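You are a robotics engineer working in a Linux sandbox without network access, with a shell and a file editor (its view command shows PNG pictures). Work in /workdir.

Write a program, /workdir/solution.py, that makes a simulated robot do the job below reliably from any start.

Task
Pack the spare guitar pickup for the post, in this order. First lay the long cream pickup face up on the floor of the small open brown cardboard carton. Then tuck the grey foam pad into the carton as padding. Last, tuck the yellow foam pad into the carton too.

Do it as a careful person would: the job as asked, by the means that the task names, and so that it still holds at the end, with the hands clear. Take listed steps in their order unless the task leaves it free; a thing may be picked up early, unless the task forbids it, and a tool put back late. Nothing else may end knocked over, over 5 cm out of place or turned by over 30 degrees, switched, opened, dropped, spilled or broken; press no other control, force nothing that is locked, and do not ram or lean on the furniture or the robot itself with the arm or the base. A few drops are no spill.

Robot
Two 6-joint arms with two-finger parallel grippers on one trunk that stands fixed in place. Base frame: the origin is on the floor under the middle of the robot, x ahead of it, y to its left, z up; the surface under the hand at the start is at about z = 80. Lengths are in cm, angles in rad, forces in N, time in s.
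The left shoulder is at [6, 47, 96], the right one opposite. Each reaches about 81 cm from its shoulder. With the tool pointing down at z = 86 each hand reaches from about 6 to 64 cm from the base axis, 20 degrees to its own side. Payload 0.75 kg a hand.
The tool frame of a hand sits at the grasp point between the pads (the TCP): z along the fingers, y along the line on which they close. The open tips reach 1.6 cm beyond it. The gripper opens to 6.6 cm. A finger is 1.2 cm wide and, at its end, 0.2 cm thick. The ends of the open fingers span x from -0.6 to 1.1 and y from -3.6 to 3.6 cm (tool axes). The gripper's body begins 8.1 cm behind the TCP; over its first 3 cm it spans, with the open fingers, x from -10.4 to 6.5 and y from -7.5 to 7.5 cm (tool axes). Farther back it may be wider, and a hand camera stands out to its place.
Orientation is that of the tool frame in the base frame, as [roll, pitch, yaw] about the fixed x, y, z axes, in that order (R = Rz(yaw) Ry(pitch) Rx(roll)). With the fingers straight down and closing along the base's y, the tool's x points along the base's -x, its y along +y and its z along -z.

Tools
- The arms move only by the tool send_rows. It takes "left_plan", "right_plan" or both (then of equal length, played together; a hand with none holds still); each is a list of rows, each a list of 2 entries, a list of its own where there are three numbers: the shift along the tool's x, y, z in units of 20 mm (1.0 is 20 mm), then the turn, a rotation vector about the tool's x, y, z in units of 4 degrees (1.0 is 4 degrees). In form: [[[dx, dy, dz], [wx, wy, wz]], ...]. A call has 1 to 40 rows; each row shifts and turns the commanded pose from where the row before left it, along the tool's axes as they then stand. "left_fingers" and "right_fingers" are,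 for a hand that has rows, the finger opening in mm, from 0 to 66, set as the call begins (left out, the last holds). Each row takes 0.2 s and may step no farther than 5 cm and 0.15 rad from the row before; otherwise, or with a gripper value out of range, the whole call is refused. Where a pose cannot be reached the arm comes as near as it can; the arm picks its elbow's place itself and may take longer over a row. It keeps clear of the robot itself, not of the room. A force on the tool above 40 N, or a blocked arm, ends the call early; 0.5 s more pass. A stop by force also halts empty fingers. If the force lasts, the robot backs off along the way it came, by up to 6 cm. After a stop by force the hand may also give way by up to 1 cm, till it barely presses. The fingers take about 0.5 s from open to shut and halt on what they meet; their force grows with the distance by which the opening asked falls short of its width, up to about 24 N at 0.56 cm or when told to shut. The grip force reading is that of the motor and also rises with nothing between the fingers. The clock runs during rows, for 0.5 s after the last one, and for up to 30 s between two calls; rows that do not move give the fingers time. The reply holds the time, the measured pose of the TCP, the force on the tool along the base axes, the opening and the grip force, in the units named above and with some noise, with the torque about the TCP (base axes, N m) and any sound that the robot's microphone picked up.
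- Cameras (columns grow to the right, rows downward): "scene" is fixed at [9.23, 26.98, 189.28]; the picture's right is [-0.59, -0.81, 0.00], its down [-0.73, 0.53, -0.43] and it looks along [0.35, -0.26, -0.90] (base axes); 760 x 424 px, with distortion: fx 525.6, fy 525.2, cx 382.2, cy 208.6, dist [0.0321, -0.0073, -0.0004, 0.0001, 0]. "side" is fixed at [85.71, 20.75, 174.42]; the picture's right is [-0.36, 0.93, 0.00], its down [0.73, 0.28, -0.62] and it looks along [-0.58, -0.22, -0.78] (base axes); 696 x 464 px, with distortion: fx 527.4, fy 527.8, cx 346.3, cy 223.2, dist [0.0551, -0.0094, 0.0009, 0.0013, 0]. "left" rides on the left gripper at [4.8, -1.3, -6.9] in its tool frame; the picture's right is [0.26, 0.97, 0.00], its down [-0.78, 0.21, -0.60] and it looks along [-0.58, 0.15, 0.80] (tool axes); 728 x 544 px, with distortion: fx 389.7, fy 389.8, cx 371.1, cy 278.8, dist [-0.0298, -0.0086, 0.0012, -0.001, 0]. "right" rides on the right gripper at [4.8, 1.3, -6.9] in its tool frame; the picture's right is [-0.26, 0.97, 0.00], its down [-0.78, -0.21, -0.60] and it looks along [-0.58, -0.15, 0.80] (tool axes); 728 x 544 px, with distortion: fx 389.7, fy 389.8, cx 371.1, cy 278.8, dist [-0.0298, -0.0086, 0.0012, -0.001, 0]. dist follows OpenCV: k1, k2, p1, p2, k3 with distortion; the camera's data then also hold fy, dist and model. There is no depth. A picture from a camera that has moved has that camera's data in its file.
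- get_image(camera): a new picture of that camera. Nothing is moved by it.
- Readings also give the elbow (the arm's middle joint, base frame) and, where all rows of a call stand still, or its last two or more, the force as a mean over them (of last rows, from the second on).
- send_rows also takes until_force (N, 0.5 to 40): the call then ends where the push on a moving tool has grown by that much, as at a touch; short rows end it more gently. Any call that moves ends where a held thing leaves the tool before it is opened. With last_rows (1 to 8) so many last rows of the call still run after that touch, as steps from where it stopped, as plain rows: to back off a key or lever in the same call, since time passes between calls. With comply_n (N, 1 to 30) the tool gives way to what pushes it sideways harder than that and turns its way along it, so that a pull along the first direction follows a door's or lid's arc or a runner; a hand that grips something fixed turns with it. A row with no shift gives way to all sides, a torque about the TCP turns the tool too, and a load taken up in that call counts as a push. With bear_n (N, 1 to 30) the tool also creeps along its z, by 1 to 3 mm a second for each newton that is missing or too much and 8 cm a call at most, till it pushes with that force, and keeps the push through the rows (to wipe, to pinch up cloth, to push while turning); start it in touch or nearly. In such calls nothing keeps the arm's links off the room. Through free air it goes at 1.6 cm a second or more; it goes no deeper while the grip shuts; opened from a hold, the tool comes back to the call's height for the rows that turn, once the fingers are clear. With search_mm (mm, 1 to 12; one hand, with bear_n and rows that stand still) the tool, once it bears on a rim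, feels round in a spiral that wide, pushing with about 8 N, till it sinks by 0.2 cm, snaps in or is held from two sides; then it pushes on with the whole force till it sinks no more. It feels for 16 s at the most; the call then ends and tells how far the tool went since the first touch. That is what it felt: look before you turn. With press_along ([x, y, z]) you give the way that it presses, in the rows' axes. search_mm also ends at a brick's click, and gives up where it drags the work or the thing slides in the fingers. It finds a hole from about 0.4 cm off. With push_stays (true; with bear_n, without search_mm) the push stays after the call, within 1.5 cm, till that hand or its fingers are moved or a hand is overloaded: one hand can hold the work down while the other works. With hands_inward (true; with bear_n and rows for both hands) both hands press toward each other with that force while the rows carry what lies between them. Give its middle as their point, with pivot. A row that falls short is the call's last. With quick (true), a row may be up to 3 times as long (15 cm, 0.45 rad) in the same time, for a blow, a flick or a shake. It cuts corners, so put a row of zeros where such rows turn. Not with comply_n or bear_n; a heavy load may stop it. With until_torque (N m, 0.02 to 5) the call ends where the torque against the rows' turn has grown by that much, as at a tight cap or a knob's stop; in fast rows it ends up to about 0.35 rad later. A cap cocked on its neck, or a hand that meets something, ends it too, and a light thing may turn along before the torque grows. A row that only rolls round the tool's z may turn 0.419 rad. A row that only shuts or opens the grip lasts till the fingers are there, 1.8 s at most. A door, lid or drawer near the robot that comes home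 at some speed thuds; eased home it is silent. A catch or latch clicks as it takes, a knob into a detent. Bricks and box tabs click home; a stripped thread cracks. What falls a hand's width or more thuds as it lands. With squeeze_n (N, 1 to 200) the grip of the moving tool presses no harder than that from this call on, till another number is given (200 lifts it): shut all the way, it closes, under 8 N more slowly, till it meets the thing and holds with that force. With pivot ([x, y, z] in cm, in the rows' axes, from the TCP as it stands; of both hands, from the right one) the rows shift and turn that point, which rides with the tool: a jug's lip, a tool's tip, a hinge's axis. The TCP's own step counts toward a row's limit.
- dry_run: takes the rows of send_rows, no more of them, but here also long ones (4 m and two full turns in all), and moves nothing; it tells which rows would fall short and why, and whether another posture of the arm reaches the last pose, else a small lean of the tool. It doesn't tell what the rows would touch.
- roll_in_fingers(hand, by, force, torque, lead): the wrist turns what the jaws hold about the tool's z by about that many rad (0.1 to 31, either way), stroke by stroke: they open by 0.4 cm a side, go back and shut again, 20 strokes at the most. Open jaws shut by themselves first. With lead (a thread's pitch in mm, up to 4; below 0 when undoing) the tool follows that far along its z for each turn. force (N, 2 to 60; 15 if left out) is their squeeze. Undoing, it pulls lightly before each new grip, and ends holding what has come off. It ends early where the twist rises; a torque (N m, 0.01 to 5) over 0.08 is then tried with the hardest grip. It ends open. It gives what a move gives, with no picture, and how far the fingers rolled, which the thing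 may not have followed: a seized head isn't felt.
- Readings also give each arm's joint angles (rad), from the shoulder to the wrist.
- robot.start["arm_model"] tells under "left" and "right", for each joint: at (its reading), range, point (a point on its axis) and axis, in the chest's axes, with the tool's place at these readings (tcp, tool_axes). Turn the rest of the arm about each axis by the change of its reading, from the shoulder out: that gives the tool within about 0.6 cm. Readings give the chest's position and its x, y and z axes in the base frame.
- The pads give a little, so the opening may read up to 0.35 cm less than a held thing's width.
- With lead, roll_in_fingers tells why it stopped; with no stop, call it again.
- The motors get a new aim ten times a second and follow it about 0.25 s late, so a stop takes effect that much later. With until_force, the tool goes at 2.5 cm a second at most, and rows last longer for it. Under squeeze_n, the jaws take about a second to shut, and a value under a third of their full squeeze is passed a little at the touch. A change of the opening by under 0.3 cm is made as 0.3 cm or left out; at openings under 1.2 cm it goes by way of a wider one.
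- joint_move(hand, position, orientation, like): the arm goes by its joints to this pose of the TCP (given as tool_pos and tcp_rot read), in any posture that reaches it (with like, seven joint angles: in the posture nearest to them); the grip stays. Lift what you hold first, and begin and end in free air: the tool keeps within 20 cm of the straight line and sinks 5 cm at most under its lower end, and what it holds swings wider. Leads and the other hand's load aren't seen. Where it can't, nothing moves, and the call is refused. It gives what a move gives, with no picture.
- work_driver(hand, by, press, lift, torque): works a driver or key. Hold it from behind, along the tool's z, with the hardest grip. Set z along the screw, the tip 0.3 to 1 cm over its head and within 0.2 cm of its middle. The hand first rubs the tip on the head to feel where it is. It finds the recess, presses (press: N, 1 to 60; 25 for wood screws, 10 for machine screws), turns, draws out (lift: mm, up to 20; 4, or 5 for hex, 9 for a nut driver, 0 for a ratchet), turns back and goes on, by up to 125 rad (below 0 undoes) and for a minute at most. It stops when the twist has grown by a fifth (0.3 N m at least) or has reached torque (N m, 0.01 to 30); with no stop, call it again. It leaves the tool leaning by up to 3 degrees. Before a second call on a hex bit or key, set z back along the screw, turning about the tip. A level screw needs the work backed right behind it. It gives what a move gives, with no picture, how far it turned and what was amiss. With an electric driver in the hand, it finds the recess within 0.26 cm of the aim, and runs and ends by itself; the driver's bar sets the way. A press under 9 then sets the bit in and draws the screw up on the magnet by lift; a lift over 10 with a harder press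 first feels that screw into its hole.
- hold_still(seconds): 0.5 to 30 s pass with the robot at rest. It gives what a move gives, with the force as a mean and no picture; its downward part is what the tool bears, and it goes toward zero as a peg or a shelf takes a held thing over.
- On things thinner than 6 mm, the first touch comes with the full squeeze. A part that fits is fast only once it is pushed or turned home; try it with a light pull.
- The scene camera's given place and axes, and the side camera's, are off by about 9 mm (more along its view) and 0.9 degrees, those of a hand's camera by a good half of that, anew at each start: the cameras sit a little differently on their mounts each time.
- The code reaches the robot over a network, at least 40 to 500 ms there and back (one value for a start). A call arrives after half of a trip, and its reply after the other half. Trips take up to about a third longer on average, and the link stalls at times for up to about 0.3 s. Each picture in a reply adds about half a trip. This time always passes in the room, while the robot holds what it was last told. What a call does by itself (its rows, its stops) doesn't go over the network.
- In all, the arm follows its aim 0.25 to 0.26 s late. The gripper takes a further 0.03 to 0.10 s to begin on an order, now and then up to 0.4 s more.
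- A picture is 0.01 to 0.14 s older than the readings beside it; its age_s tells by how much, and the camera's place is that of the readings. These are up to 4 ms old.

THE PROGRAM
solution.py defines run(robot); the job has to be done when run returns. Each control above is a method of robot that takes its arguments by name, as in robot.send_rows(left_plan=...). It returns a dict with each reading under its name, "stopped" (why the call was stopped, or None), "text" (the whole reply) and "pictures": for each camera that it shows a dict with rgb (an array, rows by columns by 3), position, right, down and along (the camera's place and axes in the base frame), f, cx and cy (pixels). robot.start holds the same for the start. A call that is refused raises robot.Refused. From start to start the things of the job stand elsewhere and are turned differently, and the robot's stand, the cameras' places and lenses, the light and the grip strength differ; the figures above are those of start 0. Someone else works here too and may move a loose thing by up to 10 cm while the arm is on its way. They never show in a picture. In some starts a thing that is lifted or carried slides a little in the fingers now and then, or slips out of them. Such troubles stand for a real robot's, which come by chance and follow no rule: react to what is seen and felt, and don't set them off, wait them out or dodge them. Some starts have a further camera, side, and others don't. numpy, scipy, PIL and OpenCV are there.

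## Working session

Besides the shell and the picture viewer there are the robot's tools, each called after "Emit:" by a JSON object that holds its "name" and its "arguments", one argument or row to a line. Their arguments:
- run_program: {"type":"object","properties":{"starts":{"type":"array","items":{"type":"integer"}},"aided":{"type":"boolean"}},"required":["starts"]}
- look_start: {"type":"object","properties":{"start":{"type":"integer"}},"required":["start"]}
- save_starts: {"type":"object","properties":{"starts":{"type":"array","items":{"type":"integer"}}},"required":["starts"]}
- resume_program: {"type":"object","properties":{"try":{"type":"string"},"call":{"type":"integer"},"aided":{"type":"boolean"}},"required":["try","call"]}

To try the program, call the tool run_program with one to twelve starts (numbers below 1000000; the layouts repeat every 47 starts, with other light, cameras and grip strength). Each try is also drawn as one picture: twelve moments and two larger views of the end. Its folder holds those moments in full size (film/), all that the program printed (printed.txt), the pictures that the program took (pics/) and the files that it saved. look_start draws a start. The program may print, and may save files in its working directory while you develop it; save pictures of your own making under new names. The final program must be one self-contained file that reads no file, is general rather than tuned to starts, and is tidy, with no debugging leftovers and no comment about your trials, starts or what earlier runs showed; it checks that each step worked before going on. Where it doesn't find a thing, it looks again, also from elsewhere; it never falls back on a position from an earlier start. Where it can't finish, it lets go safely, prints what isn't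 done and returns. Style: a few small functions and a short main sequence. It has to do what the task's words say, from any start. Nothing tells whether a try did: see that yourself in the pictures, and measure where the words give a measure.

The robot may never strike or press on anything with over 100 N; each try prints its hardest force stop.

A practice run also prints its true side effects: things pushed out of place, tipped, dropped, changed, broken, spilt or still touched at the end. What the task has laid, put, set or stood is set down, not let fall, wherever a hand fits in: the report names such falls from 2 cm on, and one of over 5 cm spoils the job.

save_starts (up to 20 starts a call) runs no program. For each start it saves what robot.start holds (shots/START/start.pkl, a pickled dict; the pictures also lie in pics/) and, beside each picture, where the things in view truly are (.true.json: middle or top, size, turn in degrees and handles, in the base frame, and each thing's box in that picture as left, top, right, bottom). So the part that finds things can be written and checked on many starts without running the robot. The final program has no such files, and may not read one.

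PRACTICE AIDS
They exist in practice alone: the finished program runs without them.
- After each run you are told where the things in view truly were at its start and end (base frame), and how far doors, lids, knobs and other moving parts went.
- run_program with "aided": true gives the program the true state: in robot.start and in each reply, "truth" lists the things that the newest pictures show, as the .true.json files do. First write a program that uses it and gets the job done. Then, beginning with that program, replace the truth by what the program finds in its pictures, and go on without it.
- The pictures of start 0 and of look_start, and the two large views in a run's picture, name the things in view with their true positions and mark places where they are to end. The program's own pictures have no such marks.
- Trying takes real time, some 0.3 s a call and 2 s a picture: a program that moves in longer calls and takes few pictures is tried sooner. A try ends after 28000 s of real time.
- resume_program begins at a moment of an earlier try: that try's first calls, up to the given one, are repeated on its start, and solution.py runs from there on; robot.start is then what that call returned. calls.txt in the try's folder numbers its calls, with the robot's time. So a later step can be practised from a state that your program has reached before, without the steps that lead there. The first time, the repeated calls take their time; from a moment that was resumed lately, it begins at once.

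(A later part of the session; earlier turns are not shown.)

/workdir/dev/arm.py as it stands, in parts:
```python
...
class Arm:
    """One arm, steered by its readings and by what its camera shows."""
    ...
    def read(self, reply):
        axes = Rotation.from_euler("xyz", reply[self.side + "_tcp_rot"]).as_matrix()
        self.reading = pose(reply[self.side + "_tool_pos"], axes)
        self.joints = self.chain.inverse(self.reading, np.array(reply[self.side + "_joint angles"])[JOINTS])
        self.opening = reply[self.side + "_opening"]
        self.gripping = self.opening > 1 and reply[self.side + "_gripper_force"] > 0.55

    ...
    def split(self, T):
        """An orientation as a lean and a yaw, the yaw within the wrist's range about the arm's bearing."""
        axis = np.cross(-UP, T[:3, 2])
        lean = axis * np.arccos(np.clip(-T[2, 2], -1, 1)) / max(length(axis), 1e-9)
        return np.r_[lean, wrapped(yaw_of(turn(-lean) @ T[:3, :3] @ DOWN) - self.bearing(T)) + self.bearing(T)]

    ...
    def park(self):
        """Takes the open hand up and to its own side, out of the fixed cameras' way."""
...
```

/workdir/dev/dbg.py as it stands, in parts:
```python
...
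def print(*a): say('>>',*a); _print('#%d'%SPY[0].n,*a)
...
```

```bash
cd /workdir; python3 - <<'E'
import pickle,numpy as np
np.set_printoptions(precision=3,suppress=True,linewidth=200)
M=pickle.load(open('runs/035_start85/moves.pkl','rb'))
for m in M[:3]:
    print(m[0]); 
    for n,x in zip(('q0','before','target','aim','joints','near','touch','held','pos'),m[1:10]): print('  ',n,x)
import glob,re
for d in sorted(glob.glob('shots/*/start.pkl'),key=lambda s:int(s.split('/')[1])):
    s=pickle.load(open(d,'rb'))
    print(d.split('/')[1],'L',np.array(s['left_tool_pos']),s['left_joint angles'][3],'R',np.array(s['right_tool_pos']),s['right_joint angles'][3])
print(s['arm_model']['right']['range'])
E
cat runs/035_start85/printed.txt | cut -c1-250 | head -30
```

```text
left
   q0 [ 0.631 -0.225  1.615 -0.001  1.762  0.628]
   before [-0.047 -0.568  2.202 -0.001  1.51  -0.453]
   target [-0.155 -0.576  2.241 -0.     1.477 -0.605]
   aim [-0.158 -0.596  2.246 -0.     1.474 -0.608]
   joints [-0.171 -0.59   2.243  0.01   1.475 -0.621]
   near False
   touch False
   held False
   pos [ 24.19  49.93 101.79]
right
   q0 [1.1   0.908 0.079 0.002 2.203 1.085]
   before [ 0.111  1.428 -1.824  0.011  3.541 -0.286]
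   target [-0.154  1.438 -1.849  0.001  3.553 -0.604]
   aim [-0.157  1.441 -1.854 -0.002  3.556 -0.607]
   joints [1.101 0.913 0.069 0.002 2.207 1.085]
   near False
   touch False
   held False
   pos [ 29.21  -1.17 106.35]
left
   q0 [-0.171 -0.59   2.243  0.01   1.475 -0.621]
   before [ 0.731  0.038  1.954 -0.     1.149  0.333]
   target [0.774 0.129 1.868 0.    1.145 0.381]
   aim [ 0.777  0.132  1.863 -0.01   1.142  0.384]
   joints [ 0.769  0.127  1.872 -0.008  1.147  0.377]
   near False
   touch False
   held False
   pos [32.64 21.43 92.59]
0 L [ 39.61  47.05 103.7 ] 1.728 R [ 32.29 -38.79 112.77] 1.613
1 L [ 35.2    4.01 102.02] 0.74 R [ 32.13 -26.84 111.47] 1.48
2 L [ 39.65  47.04 106.81] 1.627 R [ 36.82 -43.54 107.35] 1.702
3 L [ 34.09   9.58 102.17] 1.152 R [ 36.88 -19.61 102.23] 1.447
4 L [ 29.59  19.52 113.69] 1.248 R [ 34.3   -8.9  104.12] 1.03
5 L [ 33.47  11.64 102.17] 1.272 R [ 29.27 -20.02 113.63] 1.278
6 L [ 37.36  18.77 102.22] 1.405 R [ 27.47  -9.43 109.17] 1.086
7 L [ 26.93  10.86 109.56] 1.155 R [ 34.3   -8.69 102.09] 1.096
8 L [ 34.42   8.24 102.04] 1.066 R [ 31.73 -15.72 105.1 ] 1.396
9 L [ 32.21  14.72 102.21] 1.435 R [ 27.36  -9.68 108.33] 1.136
10 L [ 39.59  47.05 106.79] 1.63 R [ 36.94 -40.97 107.22] 1.689
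11 L [ 39.58  46.95 103.68] 1.73 R [ 34.16 -39.63 114.65] 1.482
12 L [ 28.96  -1.04 101.96] 0.572 R [ 36.33 -44.07 110.46] 1.607
13 L [ 34.06   9.71 102.14] 1.159 R [ 33.83 -24.67 109.8 ] 1.438
14 L [ 31.91  27.08 107.54] 1.637 R [ 28.79  -3.75 106.77] 0.782
15 L [ 28.83   3.08 107.16] 0.693 R [ 39.26 -34.26 105.14] 1.606
16 L [ 34.43   8.29 102.  ] 1.072 R [ 30.85 -28.26 114.48] 1.421
17 L [ 27.56   9.13 106.2 ] 1.192 R [ 33.78 -24.75 106.75] 1.555
18 L [ 34.6    7.67 102.13] 1.028 R [ 28.07 -21.62 112.67] 1.405
19 L [ 39.58  47.04 103.67] 1.73 R [ 29.62 -37.17 110.42] 1.763
20 L [ 32.    15.23 106.22] 1.325 R [ 27.45  -9.32 107.99] 1.134
21 L [ 27.61   8.76 108.79] 1.059 R [ 28.12 -21.6  114.33] 1.328
22 L [ 28.18  21.56 113.16] 1.379 R [ 28.84  -2.93 105.01] 0.815
23 L [ 33.88  10.39 102.11] 1.197 R [ 27.86 -21.82 113.7 ] 1.37
24 L [ 32.94  12.86 102.2 ] 1.34 R [ 27.18 -10.16 106.52] 1.244
25 L [ 33.75  10.61 102.16] 1.213 R [ 32.89 -13.25 105.61] 1.237
26 L [ 28.94  -1.68 102.03] 0.466 R [ 36.94 -40.03 114.65] 1.393
27 L [ 35.41  26.57 106.72] 1.543 R [ 34.14  -9.21 102.12] 1.129
28 L [ 35.07   5.15 102.03] 0.843 R [ 43.66 -39.36 106.88] 1.428
29 L [ 27.36   9.73 107.68] 1.171 R [ 31.78 -15.65 106.4 ] 1.346
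30 L [ 34.97   5.65 102.  ] 0.881 R [ 33.58 -25.03 109.45] 1.468
31 L [ 29.07  20.31 111.04] 1.405 R [ 34.72  -6.82 102.  ] 0.972
32 L [ 34.65   7.37 102.01] 1.009 R [ 36.96 -19.53 102.24] 1.443
33 L [ 36.54  35.19 110.17] 1.538 R [ 35.04  -4.86 102.08] 0.819
38 L [ 29.75  39.46 114.17] 1.63 R [ 39.6  -47.11 103.7 ] 1.73
[[-3.05433, 3.05433], [-1.81514, 1.22173], [0.0, 0.0], [0.03491, 3.10669], [-3.05433, 3.05433], [-1.8326, 2.19911], [-3.05433, 3.05433]]
#2 Trying again: the right arm stopped: stopped in row 3 (right hand): the force on the tool passed its limit at 40 N (the readings are from after the stop); the commanded pose is now the measured one
#27 Trying again: the pickup is not between the fingers
#31 Trying again: the left arm stopped: stopped in row 13 (left hand): the force on the tool passed its limit at 40 N (the readings are from after the stop) (hand on the other arm); the commanded pose is now the measured one
#37 Trying again: the left arm stopped: stopped in row 3 (right hand): the force on the tool passed its limit at 40 N (the readings are from after the stop); the commanded pose is now the measured one
#46 Trying again: the left arm stopped: stopped in row 2 (right hand): the force on the tool passed its limit at 40 N (the readings are from after the stop); the commanded pose is now the measured one
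#52 Trying again: the left arm stopped: stopped in row 4 (left hand): the arm was blocked; the commanded pose is now the measured one
#56 Trying again: the left arm stopped: stopped in row 11 (left hand): the force on the tool passed its limit at 40 N (the readings are from after the stop) (hand on the other arm); the commanded pose is now the measured one
#60 Trying again: the left arm stopped: stopped in row 11 (left hand): the force on the tool passed its limit at 40 N (the readings are from after the stop) (hand on the other arm); the commanded pose is now the measured one
#76 Trying again: the pickup is not between the fingers
#80 Trying again: the left arm stopped: stopped in row 13 (left hand): the force on the tool passed its limit at 40 N (the readings are from after the stop) (hand on the other arm); the commanded pose is now the measured one
#84 Trying again: the left arm stopped: stopped in row 13 (left hand): the force on the tool passed its limit at 40 N (the readings are from after the stop) (hand on the other arm); the commanded pose is now the measured one
#99 Trying again: the pickup is not between the fingers
end t274 left TRUTH carton [33.  19.9] -24 z81.8 | pick [-1.02  2.28] z81.1 yaw0 top81.9 0 | grey [-2.1  -0.94] z81.8 yaw1 top83.2  | yell [ 3.01 -0.85] z81.8 yaw1 top83.2 
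```

```bash
cd /workdir/dev; cat mk.sh final.sh ed.py; cat > y1.py <<'E'

def run(robot):
    arm = Arm(robot, "right")
    real = robot
    class Tap:
        Refused = robot.Refused
        start = robot.start
        def __getattr__(s, k):
            def f(**kw):
                r = getattr(real, k)(**kw)
                print(k, {a: (len(b) if isinstance(b, list) else b) for a, b in kw.items()}, "stopped:", r["stopped"])
                print("   ", " | ".join(l for l in r["text"].split("\n") if not l.startswith("left_"))[:900])
                return r
            return f
    arm.robot = Tap()
    for _ in range(2):
        try:
            arm.parked = False
            arm.park()
        except Trouble as t:
            print("trouble", t)
    q = [-0.155, -0.576, 0, 2.24, 0, 1.477, -0.605]
    try:
        r = arm.robot.joint_move(hand="right", position=[24, -50, 102], orientation=[3.1416, 0, 3.1416 + 0.45], like=q)
    except robot.Refused as e:
        print("refused", e)
E
cat vis.py find.py kin.py arm.py > /tmp/a.py; echo "MOVES=[]" >> /tmp/a.py; cat y1.py >> /tmp/a.py; cp /tmp/a.py ../solution.py; python3 -c "import ast;ast.parse(open('/workdir/solution.py').read())"
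```

```text
cd /workdir/dev; cat vis.py find.py kin.py arm.py job.py $1 > ../solution.py; python3 -c "import sys; sys.path.insert(0,'..'); import solution"; wc -l ../solution.py
cd /workdir/dev; cat vis.py find.py kin.py arm.py job.py | grep -v '^ *note_\(hold\|fit\|pic\|lying\)(\|^ *q0 = self.joints$\|^ *MOVES.append' > ../solution.py
cd ..; python3 -c "import solution"; wc -l solution.py; grep -n "note_\|MOVES\|truth\|open(" solution.py; awk 'length>128 {print FILENAME":"FNR": "length}' solution.py; python3 -m pyflakes solution.py 2>/dev/null
def sub(f,a,b):
    s=open(f).read(); assert s.count(a)==1,(f,a,s.count(a)); open(f,'w').write(s.replace(a,b))
def between(f,a,b,new):
    s=open(f).read(); i=s.index(a); j=s.index(b,i) if b else len(s); open(f,'w').write(s[:i]+new+s[j:])
```

Emit:
{"name": "run_program", "arguments": {
  "starts": [85],
  "aided": true
}}

```text
start 85: the program ran to its end; ended at 6 s after 3 calls; force stops 1, the hardest at 40 N; side effects: none; picture: runs/037_start85/film.png
truly, at the start (base frame, cm): cream spare pickup middle [34.5, 0.4, 80.7], turned -85.0 degrees; screw box top [33.5, 20.4, 80.4], turned -23.0 degrees; grey foam cleaning pad middle [39.5, 40.0, 81.4]; open screw carton middle [33.5, 20.4, 81.8], turned -23.0 degrees; yellow foam wax applicator middle [46.2, 8.9, 81.4]; nine volt battery middle [31.5, 29.9, 80.8], turned -90.0 degrees; third tuning peg middle [59.8, 31.7, 83.3], turned to 0.0 degrees (shut 0.0, open 360.0); white index card middle [58.0, -14.0, 80.0], turned -90.0 degrees; second tuning peg middle [59.9, 35.1, 83.3], turned to 0.0 degrees (shut 0.0, open 360.0); first tuning peg middle [59.9, 38.5, 83.3], turned to 0.0 degrees (shut 0.0, open 360.0); third string post middle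 [62.9, 31.7, 85.7], turned to 0.0 degrees (shut 0.0, open 360.0); second string post middle [62.9, 35.1, 85.7], turned to 0.0 degrees (shut 0.0, open 360.0); first string post middle [62.9, 38.5, 85.7], turned to 0.0 degrees (shut 0.0, open 360.0)
truly, at the end (base frame, cm): cream spare pickup middle [34.5, 0.4, 80.7], turned -85.0 degrees; screw box top [33.5, 20.4, 80.4], turned -23.0 degrees; grey foam cleaning pad middle [39.5, 40.0, 81.4]; open screw carton middle [33.5, 20.4, 81.8], turned -23.0 degrees; yellow foam wax applicator middle [46.2, 8.9, 81.4]; nine volt battery middle [31.5, 29.9, 80.8], turned -90.0 degrees; ink pad lid middle [53.5, -56.5, 81.4], turned to -0.0 degrees (shut 0.0, open 115.0); rubber stamp middle [55.0, -46.0, 83.9], turned -90.0 degrees; black ink pad middle [53.7, -56.5, 80.6], turned -90.0 degrees; third tuning peg middle [59.8, 31.7, 83.3], turned to 0.0 degrees (shut 0.0, open 360.0); second tuning peg middle [59.9, 35.1, 83.3], turned to 0.0 degrees (shut 0.0, open 360.0); first tuning peg middle [59.9, 38.5, 83.3], turned to 0.0 degrees (shut 0.0, open 360.0); third string post middle [62.9, 31.7, 85.7], turned to 0.0 degrees (shut 0.0, open 360.0); second string post middle [62.9, 35.1, 85.7], turned to 0.0 degrees (shut 0.0, open 360.0); first string post middle [62.9, 38.5, 85.7], turned to 0.0 degrees (shut 0.0, open 360.0)
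truly, parts that move: third tuning peg turns from 0 (shut) to 360 (open) degrees: 0 at the start, 0 to 0 on the way, 0 at the end; second tuning peg turns from 0 (shut) to 360 (open) degrees: 0 at the start, 0 to 0 on the way, 0 at the end; first tuning peg turns from 0 (shut) to 360 (open) degrees: 0 at the start, 0 to 0 on the way, 0 at the end; third string post turns from 0 (shut) to 360 (open) degrees: 0 at the start, 0 to 0 on the way, 0 at the end; second string post turns from 0 (shut) to 360 (open) degrees: 0 at the start, 0 to 0 on the way, 0 at the end; first string post turns from 0 (shut) to 360 (open) degrees: 0 at the start, 0 to 0 on the way, 0 at the end; ink pad lid turns from 0 (shut) to 115 (open) degrees: -0 at the start, -0 to -0 on the way, -0 at the end
send_rows {'right_plan': 18, 'right_fingers': 66.0} stopped: stopped in row 3 (right hand): the force on the tool passed its limit at 40 N (the readings are from after the stop); the commanded pose is now the measured one
    clock: 1.3 | right_tool_pos: [29.22, -1.15, 106.35] | right_tcp_rot: [-3.1, -0.023, -3.12] | right_ft_force: [1.6, 2.8, 2.9] | right_ft_torque: [-0.2, 0.04, 0.0] | right_opening: 6.6 | right_gripper_force: 0.0 | right_joint angles: [1.101, 0.909, 0.0, 0.075, 0.002, 2.204, 1.08] | right_elbow: [18.4, -22.61, 109.71] | right joints allow a turn about the tool's z of: [1.92, -4.014] | chest position: [-0.01, 0.01, 96.0] | chest axes: [[1.0, 0.0, 0.0], [0.0, 1.0, 0.0], [0.0, 0.0, 1.0]] | stops so far: 1, the hardest at 40 N | stopped in row 3 (right hand): the force on the tool passed its limit at 40 N (the readings are from after the stop); the commanded pose is now the measured one
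trouble the right arm stopped: stopped in row 3 (right hand): the force on the tool passed its limit at 40 N (the readings are from after the stop); the commanded pose is now the measured one
send_rows {'right_plan': 18, 'right_fingers': 66.0} stopped: None
    clock: 2.2 | right_tool_pos: [29.19, -1.14, 106.35] | right_tcp_rot: [-3.1, -0.023, -3.12] | right_ft_force: [3.2, 5.0, 2.4] | right_ft_torque: [-0.15, -0.01, 0.03] | right_opening: 6.6 | right_gripper_force: 0.1 | right_joint angles: [1.103, 0.909, 0.0, 0.075, 0.002, 2.204, 1.082] | right_elbow: [18.29, -22.61, 109.7] | right hand out of reach, approached as far as the arm can: row 1 (row 1: joint 3, 5 at its end (1 is at the shoulder); short by 2.9 cm and 0.017 rad) | right joints allow a turn about the tool's z of: [1.92, -4.014] | chest position: [-0.01, 0.01, 96.0] | chest axes: [[1.0, 0.0, 0.0], [0.0, 1.0, 0.0], [0.0, 0.0, 1.0]] | stops so far: 1, the hardest at 40 N
joint_move {'hand': 'right', 'position': 3, 'orientation': 3, 'like': 7} stopped: None
    clock: 5.5 | right_tool_pos: [24.1, -49.94, 101.72] | right_tcp_rot: [3.131, -0.018, -2.689] | right_ft_force: [10.9, 0.7, 6.0] | right_ft_torque: [0.15, 0.39, -0.02] | right_opening: 6.6 | right_gripper_force: 0.0 | right_joint angles: [-0.159, -0.567, 0.0, 2.232, -0.002, 1.497, -0.613] | right_elbow: [-4.99, -45.21, 124.49] | chest position: [-0.01, 0.01, 96.0] | chest axes: [[1.0, 0.0, 0.0], [0.0, 1.0, 0.0], [0.0, 0.0, 1.0]] | stops so far: 1, the hardest at 40 N
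```

```bash
cd /workdir; python3 - <<'E'
import pickle,numpy as np,glob
np.set_printoptions(precision=3,suppress=True,linewidth=200)
n=0; mins=[]
for f in sorted(glob.glob('runs/0[23]*/moves.pkl')):
    try: M=pickle.load(open(f,'rb'))
    except Exception as e: print(f,e); continue
    if not M: continue
    big=[(i,m[0],(m[4]-m[5]).round(2),m[5].round(2)) for i,m in enumerate(M) if abs(m[4]-m[5]).max()>0.12 and not m[7]]
    mins.append((round(min(m[5][2] for m in M),2),round(max(m[5][4] for m in M),2),round(max(abs(m[5][5]) for m in M),2),f.split('/')[1])); n+=len(M)
    if big and '85' not in f: print(f,big[:3])
print(n); print(sorted(mins)[:12]); print(sorted(mins,key=lambda m:-m[1])[:5]); print(sorted(mins,key=lambda m:-m[2])[:5])
E
cat dev/vis.py dev/find.py
```

```text
4309
[(np.float64(0.07), np.float64(2.21), np.float64(1.56), '035_start85'), (np.float64(0.59), np.float64(1.49), np.float64(1.55), '035_start38'), (np.float64(0.63), np.float64(1.59), np.float64(1.39), '020_start18'), (np.float64(0.63), np.float64(1.6), np.float64(1.67), '027_start65'), (np.float64(0.65), np.float64(1.48), np.float64(1.84), '026_start13'), (np.float64(0.65), np.float64(1.48), np.float64(1.97), '020_start16'), (np.float64(0.65), np.float64(1.49), np.float64(1.47), '027_start64'), (np.float64(0.65), np.float64(1.61), np.float64(1.44), '026_start11'), (np.float64(0.65), np.float64(1.61), np.float64(1.49), '026_start6'), (np.float64(0.67), np.float64(1.5), np.float64(0.74), '027_start55'), (np.float64(0.67), np.float64(1.56), np.float64(1.52), '020_start27'), (np.float64(0.68), np.float64(1.52), np.float64(1.57), '027_start54')]
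[(np.float64(0.07), np.float64(2.21), np.float64(1.56), '035_start85'), (np.float64(0.72), np.float64(1.67), np.float64(1.49), '024_start6'), (np.float64(0.69), np.float64(1.65), np.float64(1.46), '025_start11'), (np.float64(0.73), np.float64(1.65), np.float64(2.03), '025_start13'), (np.float64(0.71), np.float64(1.64), np.float64(1.56), '023_start5')]
[(np.float64(0.71), np.float64(1.47), np.float64(2.14), '027_start63'), (np.float64(0.73), np.float64(1.65), np.float64(2.03), '025_start13'), (np.float64(0.65), np.float64(1.48), np.float64(1.97), '020_start16'), (np.float64(0.65), np.float64(1.48), np.float64(1.84), '026_start13'), (np.float64(0.82), np.float64(1.48), np.float64(1.83), '022_start2')]
"""Packs the guitar pickup, then the grey pad, then the yellow pad into the carton.

The fixed cameras show roughly where things lie; a hand's camera then fits each shape's edges for the exact pose.
The pickup goes along one long wall, the grey pad beside it and the yellow pad across the free end.
Lengths are in cm, angles in rad, and poses are 4 x 4 matrices in the base frame.
"""
from collections import namedtuple
from functools import cached_property

import cv2
import numpy as np
from scipy.ndimage import map_coordinates
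from scipy.optimize import least_squares
from scipy.spatial.transform import Rotation

BENCH = 80.0
UP = np.array([0.0, 0.0, 1.0])

# length, width, height, radius: a box with rounded corners; foot: the height at which its sides begin to show.
# colour: ranges of log brightness, red/green and blue/green against the bench; fade: how fast likeness ends beyond them.
# mix, gamma: RGB weights and curve under which the edges stand out; solid: the sides do so too, not only the top;
# glare: how much brighter than read a burnt-out pixel counts.
Shape = namedtuple("Shape", "name length width height radius foot colour mix gamma solid glare fade",
                   defaults=[1.0, False, 0.0, (0.2, 0.07, 0.08)])
CARTON = Shape("carton", 11.2, 7.2, 3.6, 1.0, 0.0, ((-0.7, 0.9), (0.13, 0.4), (-0.45, -0.17)), (1.5, 0, -1.5), solid=True)
PICKUP = Shape("pickup", 7.05, 1.84, 1.45, 0.91, 0.2, ((0.45, 2), (-0.06, 0.06), (-0.14, 0.04)), (0, 0, 1))
GREY = Shape("grey pad", 5.97, 3.97, 2.8, 0.2, 0.1, ((0.38, 1), (-0.07, 0.0), (0.01, 0.1)), (0, 0, 1))
YELLOW = Shape("yellow pad", 4.04, 5.04, 2.8, 0.2, 0.1, ((0.3, 2), (-0.08, 0.08), (-0.6, -0.12)), (-1, 2.5, -1), 0.1, True, 0.7)
ON_SIDE = PICKUP._replace(name="pickup on its side", width=1.25, height=1.8, radius=0.1, foot=0.6)
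FACE_DOWN = Shape("pickup on its face", 8.4, 2.1, 1.55, 1.04, 1.3, ((-0.9, 0.3), (-0.06, -0.01), (0.03, 0.09)),
                  (-7, -0.45, 7), 0.1, fade=(0.2, 0.03, 0.03))

# ends, sides: the shares of these edges that were met where they are in view; seen: the share in view.
Fit = namedtuple("Fit", "shape pose ends sides seen")


class Trouble(Exception):
    """A step did not come off as planned."""


# ---------------------------------------------------------------- geometry

def pose(at=(0, 0, 0), axes=None):
    T = np.eye(4)
    T[:3, 3] = at
    if axes is not None:
        T[:3, :3] = axes
    return T


def turn(vector):
    return Rotation.from_rotvec(vector).as_matrix()


def turn_of(R):
    return Rotation.from_matrix(R[:3, :3]).as_rotvec()


def flat(at, yaw):
    return pose(at, turn(UP * yaw))


def yaw_of(T):
    return np.arctan2(T[1, 0], T[0, 0])


def tilt_of(T):
    return np.arccos(np.clip(T[2, 2], -1, 1))


def carry(T, points):
    return np.asarray(points, float) @ T[:3, :3].T + T[:3, 3]


def inv(T):
    return np.linalg.inv(T)


def length(v):
    return float(np.linalg.norm(v))


def apart(A, B):
    return length(A[:2, 3] - B[:2, 3])


def wrapped(angle, period=2 * np.pi):
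    return (angle + period / 2) % period - period / 2


def aligned(T, like):
    """A symmetric thing's pose, laid level and with its ends named as in another pose."""
    return flat(T[:3, 3], yaw_of(like) + wrapped(yaw_of(T) - yaw_of(like), np.pi))


def nudged(T, x):
    """T shifted and turned, both in its own axes."""
    return T @ pose(x[:3], turn(x[3:]))


def outline(shape, count=120):
    """Evenly spaced points on the foot of a shape and their outward normals."""
    a = np.linspace(0, 2 * np.pi, 64, endpoint=False) + np.pi / 64
    normal = np.c_[np.cos(a), np.sin(a)]
    ring = np.sign(normal) * (np.array([shape.length, shape.width]) / 2 - shape.radius) + shape.radius * normal
    ring = np.vstack([ring, ring[:1]])
    run = np.r_[0, np.cumsum(np.linalg.norm(np.diff(ring, axis=0), axis=1))]
    s = (np.arange(count) + 0.5) * run[-1] / count
    side = np.diff(ring, axis=0)[np.searchsorted(run, s) - 1]
    side /= np.linalg.norm(side, axis=1)[:, None]
    zero = np.zeros(count)
    return np.c_[np.interp(s, run, ring[:, 0]), np.interp(s, run, ring[:, 1]), zero], np.c_[side[:, 1], -side[:, 0], zero]


# ---------------------------------------------------------------- pictures

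class View:
    """A picture, its camera's pose and the pixels that hide what lies behind them."""

    def __init__(self, picture, place=None):
        self.lens = picture
        self.place = place
        if place is None:
            axes = np.array([picture["right"], picture["down"], picture["along"]]).T
            self.place = pose(picture["position"], Rotation.from_matrix(axes).as_matrix())
        self.rgb = cv2.GaussianBlur(picture["rgb"].astype(np.float32), (0, 0), 0.8)
        self.hidden = np.zeros(self.rgb.shape[:2], np.uint8)

    def project(self, points, place=None):
        place = self.place if place is None else place
        q = (points - place[:3, 3]) @ place[:3, :3]
        depth = np.maximum(q[..., 2], 0.3)
        x, y = q[..., 0] / depth, q[..., 1] / depth
        k1, k2, p1, p2, k3 = self.lens.get("dist", [0] * 5)
        r = np.minimum(x * x + y * y, 2.0)
        gain = 1 + r * (k1 + r * (k2 + r * k3))
        u = x * gain + 2 * p1 * x * y + p2 * (r + 2 * x * x)
        v = y * gain + 2 * p2 * x * y + p1 * (r + 2 * y * y)
        f = self.lens["f"]
        return np.stack([f * u + self.lens["cx"], self.lens.get("fy", f) * v + self.lens["cy"]], -1)

    def shows(self, pixels):
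        return sample(self.hidden, pixels, order=0, mode="constant", cval=1) == 0

    def hide(self, points, margin):
        hull = cv2.convexHull(self.project(points).clip(-9000, 9000).astype(np.int32))
        cv2.fillConvexPoly(self.hidden, hull, 1)
        cv2.polylines(self.hidden, [hull], True, 1, 2 * margin)

    @cached_property
    def bench(self):
        """The colour of the grey bench, as the white balance."""
        pixels = self.rgb[::6, ::6][self.hidden[::6, ::6] == 0] + 1
        plain = pixels[(pixels.max(1) < 1.3 * pixels.min(1)) & (abs(pixels[:, 1] - 120) < 60)]
        return np.median(plain, 0) if len(plain) > 50 else np.full(3, 115.0)

    @cached_property
    def burnt(self):
        """How nearly each channel of each pixel is burnt out, from 0 to 1."""
        ceiling = np.percentile(self.rgb[::3, ::3], 99.8, axis=(0, 1)).clip(228, 252)
        return ((self.rgb - ceiling + 17) / 15).clip(0, 1)

    def contrast(self, shape):
        """A grey image in which a shape is brighter than what is around it."""
        light = self.rgb * (1 + shape.glare * self.burnt.min(2, keepdims=True)) / self.bench + 0.05
        return (light ** shape.gamma / shape.gamma @ shape.mix).astype(np.float32)


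def sample(image, pixels, order=1, mode="nearest", cval=0):
    return map_coordinates(image, [pixels[..., 1], pixels[..., 0]], order=order, mode=mode, cval=cval)


def find_edges(view, image, pixels, ahead, outside, reach):
    """Along each normal, the nearby place where the image falls most steeply outward."""
    normal = (ahead - pixels)[:, ::-1] * [1, -1]
    normal *= np.sign(((outside - pixels) * normal).sum(1))[:, None]
    normal /= np.linalg.norm(normal, axis=1)[:, None] + 1e-12
    steps = np.arange(-reach - 1.5, reach + 1.6, 0.5)
    line = pixels[:, None] + normal[:, None] * steps[:, None]
    values, seen = sample(image, line), view.shows(line)
    fall = (values[:, :-6] - values[:, 6:]) * (seen[:, :-6] & seen[:, 6:])
    best = (fall * (1 - 0.5 * (steps[3:-3] / reach) ** 2)).argmax(1)
    seen = view.shows(pixels + 2 * normal) & view.shows(pixels - 2 * normal)
    return pixels + normal * steps[3:-3][best][:, None], normal, seen, fall[np.arange(len(best)), best]


def fit_shape(view, shape, guess, reaches, lean, lift, shift):
    """Moves a shape from a guess onto its edges in the picture; lean, lift and shift are how far off the guess may be."""
    image, x = view.contrast(shape), np.zeros(6)
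    spread = np.array([shift, shift, lift, lean, lean, 0.5])
    ring, normal = outline(shape)
    for reach in reaches:
        T = nudged(guess, x)
        facing = ((carry(inv(T), view.place[:3, 3]) - ring) * normal).sum(1) > 0
        levels = [ring + UP * shape.height, ring + UP * np.where(facing, shape.foot, shape.height)[:, None]]
        points, other = levels[::-1] if shape.solid else levels
        pixels = [view.project(carry(T, points + 0.01 * d)) for d in (0, np.cross(UP, normal), normal)]
        edges, across, seen, fall = find_edges(view, image, *pixels, reach)

        def off(T, points):
            return ((view.project(carry(T, points)) - edges) * across).sum(1)

        def misses(x):
            miss = off(nudged(guess, x), points)[seen & (fall > 0.1)] / max(1.7, reach / 3.5)
            return np.r_[np.sign(miss) * np.sqrt(np.log1p(miss ** 2)) * min(1, 7 / reach), x / spread]

        if reach < 10:
            points = np.where((abs(off(T, other)) < abs(off(T, points)))[:, None], other, points)
        x = least_squares(misses, x, max_nfev=15).x
    met = seen & (fall > 0.1) & (abs(off(nudged(guess, x), points)) < 2.2)
    ends = abs(normal[:, 0]) > 0.7
    return Fit(shape, nudged(guess, x), *[met[part].sum() / max(seen[part].sum(), 5) for part in (ends, ~ends)], seen.mean())


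# ---------------------------------------------------------------- fingers

# Corners of the +y finger of a shut gripper, in tool axes: outer ridge, tip and far inner edge.
FINGER_EDGES = np.array([[[1.467, 1.463, -1.4], [0.835, 0.229, 1.6]],
                         [[0.835, 0.05, 1.6], [-0.154, 0.05, 1.6]],
                         [[-0.154, 0.044, 1.6], [-1.747, 0.472, -3.0]]])
FINGER_BODY = np.array([[0.835, 0.0, 1.6], [0.835, 0.23, 1.6], [-0.154, 0.0, 1.6], [-0.154, 0.23, 1.6],
                        [2.2, 0.6, -4.8], [2.2, 2.9, -4.8], [-2.4, 0.6, -4.8], [-2.4, 2.9, -4.8]])


def finger(points, opening, sign):
    return (points + [0, opening / 2, 0]) * [1, sign, 1]


def fit_mount(view, opening):
    """The hand camera's true place in the tool frame, from the outline of the open fingers."""
    t = np.linspace(0.1, 0.9, 12)[:, None, None]
    a, b = FINGER_EDGES[:, 0], FINGER_EDGES[:, 1]
    along, inner = (a + (b - a) * t).reshape(-1, 3), np.array([0.2, 0.5, -0.5])
    points = np.vstack([finger(along, opening, s) for s in (1, -1)])
    ahead = np.vstack([finger((a + (b - a) * (t + 0.001)).reshape(-1, 3), opening, s) for s in (1, -1)])
    outside = np.vstack([finger(along + 0.01 * (along - inner), opening, s) for s in (1, -1)])
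    image = -np.log(view.rgb.max(2).clip(25, 110))
    normal = find_edges(view, image, *[view.project(p) for p in (points, ahead, outside)], 4)[1]
    shifts = np.stack(np.meshgrid(*[np.arange(-2, 2.01, 0.125)] * 3), -1).reshape(-1, 3)
    pixels, soft = view.project(points - shifts[:, None]), cv2.GaussianBlur(image, (0, 0), 3)
    score = (sample(soft, pixels - 7 * normal) - sample(soft, pixels + 7 * normal)).clip(-0.5, 0.5).mean(1)
    guess, x = pose(shifts[score.argmax()]) @ view.place, np.zeros(6)
    for reach in (16, 10, 6, 4):
        pixels = [view.project(p, nudged(guess, x)) for p in (points, ahead, outside)]
        edges, across, seen, fall = find_edges(view, image, *pixels, reach)

        def misses(x):
            miss = ((view.project(points, nudged(guess, x)) - edges) * across).sum(1)
            return np.r_[miss[seen & (fall > 0.12)], x[3:] / 0.01]

        x = least_squares(misses, x, loss="soft_l1").x
    return nudged(guess, x), (abs(misses(x)[:-3]) < 1).sum() / len(points)


# ---------------------------------------------------------------- finding

PLAIN = ((-0.3, 0.35), (-0.06, 0.06), (-0.08, 0.08))  # the colour of the bare bench
CELL = 0.25  # the grid of the map of the bench
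MAP = np.stack(np.meshgrid(np.arange(16, 70, CELL), np.arange(-62, 62, CELL), indexing="ij"), -1)


def likeness(view, colour, fade=CARTON.fade):
    """How well each pixel suits a colour; a channel that is burnt out may stand for any brighter value."""
    burnt = np.moveaxis(view.burnt > 0.33, -1, 0) * (colour[0][0] > -0.3)
    least = r, g, b = np.moveaxis(np.log((view.rgb + 1) / view.bench), -1, 0)
    R, G, B = least + burnt
    like = 1 - 0.25 * burnt.all(0)
    for (low, high), under, over, blur in zip(colour, (G, R - g, B - g), (g, r - G, b - G), fade):
        like = like * (1 - np.maximum(low - under, over - high) / blur).clip(0, 1)
    return (like * (view.hidden == 0)).astype(np.float32)


def from_above(view, image, height):
    """An image redrawn on the map, as if all in it lay at one height over the bench."""
    pixels = view.project(np.dstack([MAP, np.full(MAP.shape[:2], BENCH + height)]))
    return cv2.remap(image, pixels.clip(-9, 9000).astype(np.float32), None, cv2.INTER_LINEAR)


def overlay(plan, shape, yaw, inner, outer):
    """At every place of the map, the mean over a band that follows a shape's outline."""
    steps = np.arange(-34, 35) * CELL
    local = abs(np.stack(np.meshgrid(steps, steps, indexing="ij"), -1) @ turn(UP * yaw)[:2, :2])
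    local -= np.array([shape.length, shape.width]) / 2 - shape.radius
    out = np.linalg.norm(local.clip(0), axis=-1) + local.max(-1).clip(None, 0) - shape.radius
    band = ((out > inner) & (out < outer)).astype(np.float32)
    return cv2.filter2D(plan, -1, band / band.sum(), borderType=cv2.BORDER_CONSTANT)


def candidates(view, shape, foot=0.0):
    """The likeliest places of a shape in a picture, as (score, pose)."""
    like = likeness(view, shape.colour, shape.fade)
    top = from_above(view, like, foot + shape.height)
    body, rim = (np.minimum(top, from_above(view, like, 0)), -0.7) if shape is CARTON else (top, -9)
    yaws = np.arange(0, np.pi, np.pi / 24)
    scores = np.array([overlay(top, shape, a, rim, 0) - 1.5 * overlay(body, shape, a, 0.4, 1.5) for a in yaws])
    best, found = scores.max(0) - 0.04 * (abs(MAP[..., 0] - 40) - 15).clip(0), []
    for _ in range(3):
        i, j = np.unravel_index(best.argmax(), best.shape)
        found.append((best[i, j], flat([*MAP[i, j], BENCH + foot], yaws[scores[:, i, j].argmax()])))
        best[np.linalg.norm(MAP - MAP[i, j], axis=-1) < 0.7 * max(shape.length, shape.width)] = -1
    return found


def coloured(view, shape, T):
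    """The share of a shape's top that shows its colour."""
    ring = outline(shape, 40)[0]
    rings = [ring * share for share in ((0.96,) if shape is CARTON else (0.5, 0.8))]
    pixels = view.project(carry(T, np.vstack(rings) + UP * shape.height))
    seen = view.shows(pixels)
    return sample(likeness(view, shape.colour, shape.fade), pixels[seen]).sum() / max(seen.sum(), 5)


def even(view, shape, T):
    """Whether a pad's top is lit alike from end to end; it is not where a tipped pad's side was taken for part of it."""
    strips = np.array([[[x, y, shape.height] for y in (-1.5, -0.5, 0.5, 1.5)] for x in (-1.5, 0, 1.5)])
    light = sample(view.rgb[..., 1], view.project(carry(T, strips))).mean(1)
    return light.min() > 0.9 * light.max()


def cover(view, shape, T, longer):
    """Blanks a thing out of a picture."""
    ring = outline(shape._replace(length=shape.length + longer), 24)[0]
    view.hide(carry(T, np.vstack([ring, ring + UP * shape.height])), 6)


def recognise(view, shapes, guess, need=0.65, tint=0.3, radius=20, lean=0.06, lift=0.6, shift=3.0):
    """The best fit of one of the shapes near a guess or, failing that, elsewhere in the picture; None if there is none."""
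    def guesses():
        for shape in shapes:
            yield shape, guess, (12, 7, 4)
            yield shape, guess, (40, 28, 20, 12, 7, 4)
            for score, T in candidates(view, shape, guess[2, 3] - BENCH):
                if score > 0.3 and apart(T, guess) < radius:
                    for yaw in (0, np.pi / 2) if shape.length < 1.52 * shape.width else (0,):
                        yield shape, aligned(T @ flat([0, 0, 0], yaw), guess), (28, 20, 12, 7, 4)

    best = None
    for shape, T, reaches in guesses():
        fit = fit_shape(view, shape, T, reaches, lean, lift, shift)
        likely = fit.seen > 0.3 and tilt_of(fit.pose) < 0.08 + 3.5 * lean and fit.pose[2, 3] > T[2, 3] - 3 * lift
        if likely and min(fit.ends, fit.sides) > need and coloured(view, shape, fit.pose) >= tint:
            best, need = fit, min(fit.ends, fit.sides)
            if need > 0.85:
                break
    return best


def base_side(view, T):
    """The side, along its y, on which the dark base plate juts from the ends of a pickup that lies on its side."""
    darkest = cv2.erode(view.rgb.max(2), np.ones((7, 7)))
    ears = np.array([[x, 0.7, 1.15] for x in (-4.0, -3.8, 3.9, 4.1)])
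    return min((1, -1), key=lambda side: sample(darkest, view.project(carry(T, ears * [1, side, 1]))).mean())
```

```bash
cd /workdir/dev; cat > y1.py <<'E'

def run(robot):
    def show(tag, r):
        print(tag, r["left_tool_pos"], r["left_tcp_rot"], r["left_joint angles"], r["stopped"], [l for l in r["text"].split("\n") if "reach" in l])
    q = [0, -0.5, 0, 2.2, 0, 1.5, 0]
    show("jm", robot.joint_move(hand="left", position=[30, 47, 104], orientation=[3.1416, 0, 3.1416], like=q))
    show("down2", robot.send_rows(left_plan=[[[0, 0, 1], [0, 0, 0]], [[0, 0, 0], [0, 0, 0]]]))
    show("roll 200", robot.send_rows(left_plan=[[[0, 0, -0.05], [0, 0, 2.0]]] * 25))
    show("still", robot.send_rows(left_plan=[[[0, 0, 0], [0, 0, 0]]] * 2))
    show("back 80", robot.send_rows(left_plan=[[[0, 0, 0], [0, 0, -2.0]]] * 10 + [[[0, 0, 0], [0, 0, 0]]]))
    show("jm", robot.joint_move(hand="left", position=[30, 47, 104], orientation=[3.1416, 0, 3.1416], like=q))
    show("out", robot.send_rows(left_plan=[[[-1, 0, 0], [0, 0, 0]]] * 25))
    show("still", robot.send_rows(left_plan=[[[0, 0, 0], [0, 0, 0]]] * 2))
    show("jm", robot.joint_move(hand="left", position=[30, 47, 104], orientation=[3.1416, 0, 3.1416], like=q))
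E
cat y1.py > ../solution.py; sed -i 's/, at the start//' /dev/null
```

```text
sed: couldn't edit /dev/null: not a regular file
```

Emit:
{"name": "run_program", "arguments": {
  "starts": [0],
  "aided": true
}}

```text
start 0: the program ran to its end; ended at 21 s after 9 calls; force stops 0; side effects: none; picture: runs/038_start0/film.png
truly, at the start (base frame, cm): cream spare pickup middle [28.8, -28.9, 80.7], turned -48.0 degrees; screw box top [47.0, -30.9, 80.4], turned 89.0 degrees; grey foam cleaning pad middle [33.0, -2.1, 81.4]; open screw carton middle [47.0, -30.9, 81.8], turned 89.0 degrees; yellow foam wax applicator middle [46.4, -43.8, 81.4]; first tuning peg middle [59.8, 33.5, 83.3], turned to 0.0 degrees (shut 0.0, open 360.0); first string post middle [62.9, 33.5, 85.7], turned to 0.0 degrees (shut 0.0, open 360.0); second tuning peg middle [59.8, 30.1, 83.3], turned to 0.0 degrees (shut 0.0, open 360.0); cork-faced neck rest middle [65.0, 45.0, 81.8], turned -90.0 degrees; third tuning peg middle [59.8, 26.7, 83.3], turned to 0.0 degrees (shut 0.0, open 360.0); fourth string post middle [67.1, 33.5, 85.7], turned to -0.0 degrees (shut 0.0, open 360.0); fourth tuning peg middle [70.2, 33.5, 83.3], turned to -0.0 degrees (shut 0.0, open 360.0); rubber stamp middle [55.0, -51.0, 83.9], turned -90.0 degrees; fifth tuning peg middle [70.2, 30.1, 83.3], turned to -0.0 degrees (shut 0.0, open 360.0); nine volt battery middle [31.5, -12.8, 80.8], turned -90.0 degrees; sixth tuning peg middle [70.2, 26.7, 83.3], turned to -0.0 degrees (shut 0.0, open 360.0)
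truly, at the end (base frame, cm): cream spare pickup middle [28.8, -28.9, 80.7], turned -48.0 degrees; screw box top [47.0, -30.9, 80.4], turned 89.0 degrees; grey foam cleaning pad middle [33.0, -2.1, 81.4]; open screw carton middle [47.0, -30.9, 81.8], turned 89.0 degrees; yellow foam wax applicator middle [46.4, -43.8, 81.4]; first tuning peg middle [59.8, 33.5, 83.3], turned to 0.0 degrees (shut 0.0, open 360.0); first string post middle [62.9, 33.5, 85.7], turned to 0.0 degrees (shut 0.0, open 360.0); second tuning peg middle [59.8, 30.1, 83.3], turned to 0.0 degrees (shut 0.0, open 360.0); rubber stamp middle [55.0, -51.0, 83.9], turned -90.0 degrees; cork-faced neck rest middle [65.0, 45.0, 81.8], turned -90.0 degrees; third tuning peg middle [59.8, 26.7, 83.3], turned to 0.0 degrees (shut 0.0, open 360.0); nine volt battery middle [31.5, -12.8, 80.8], turned -90.0 degrees; fourth string post middle [67.1, 33.5, 85.7], turned to -0.0 degrees (shut 0.0, open 360.0); ink pad lid middle [53.5, -61.5, 81.4], turned to -0.0 degrees (shut 0.0, open 115.0); maple finish sample middle [62.0, -33.0, 80.6], turned -86.0 degrees; black ink pad middle [53.7, -61.5, 80.6], turned -90.0 degrees
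truly, parts that move: first tuning peg turns from 0 (shut) to 360 (open) degrees: 0 at the start, 0 to 0 on the way, 0 at the end; first string post turns from 0 (shut) to 360 (open) degrees: 0 at the start, 0 to 0 on the way, 0 at the end; second tuning peg turns from 0 (shut) to 360 (open) degrees: 0 at the start, 0 to 0 on the way, 0 at the end; third tuning peg turns from 0 (shut) to 360 (open) degrees: 0 at the start, 0 to 0 on the way, 0 at the end; fourth string post turns from 0 (shut) to 360 (open) degrees: -0 at the start, -0 to -0 on the way, -0 at the end; fourth tuning peg turns from 0 (shut) to 360 (open) degrees: -0 at the start, -0 to -0 on the way, -0 at the end; fifth tuning peg turns from 0 (shut) to 360 (open) degrees: -0 at the start, -0 to -0 on the way, -0 at the end; sixth tuning peg turns from 0 (shut) to 360 (open) degrees: -0 at the start, -0 to -0 on the way, -0 at the end
jm [30.34, 46.98, 103.5] [3.141, -0.016, -3.142] [0.002, -0.367, 0.0, 2.028, 0.0, 1.497, 0.0] None []
down2 [30.01, 47.0, 101.61] [3.141, -0.017, -3.142] [0.002, -0.37, 0.0, 2.093, 0.0, 1.436, 0.0] None []
roll 200 [29.94, 46.89, 103.32] [-3.138, 0.028, 0.084] [0.005, -0.372, 0.0, 2.037, 0.0, 1.504, -3.054] None ['left hand out of reach, approached as far as the arm can: row 23 (row 23: joint 6 at its end (1 is at the shoulder); short by 0.2 cm and 0.14 rad)']
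still [29.94, 46.89, 103.41] [-3.136, 0.028, 0.082] [0.007, -0.372, 0.0, 2.035, -0.002, 1.508, -3.054] None []
back 80 [29.99, 46.87, 103.52] [-3.115, 0.0, 1.466] [0.007, -0.374, 0.0, 2.032, -0.002, 1.51, -1.669] None []
jm [29.98, 46.96, 103.52] [3.138, -0.024, 3.135] [0.003, -0.374, 0.0, 2.032, -0.003, 1.51, -0.005] None []
out [59.6, 47.09, 103.32] [3.14, -0.015, 3.14] [-0.002, 0.836, 0.0, 0.339, -0.002, 1.984, -0.003] None ['left hand out of reach, approached as far as the arm can: row 15 (row 15: the arm is stretched; short by 0.4 cm and 0.0 rad)']
still [59.63, 47.09, 103.32] [3.14, -0.015, 3.14] [-0.002, 0.843, 0.0, 0.326, -0.002, 1.99, -0.003] None []
jm [30.15, 46.98, 103.45] [3.14, -0.028, 3.14] [0.002, -0.365, 0.0, 2.028, -0.002, 1.508, -0.002] None []
```

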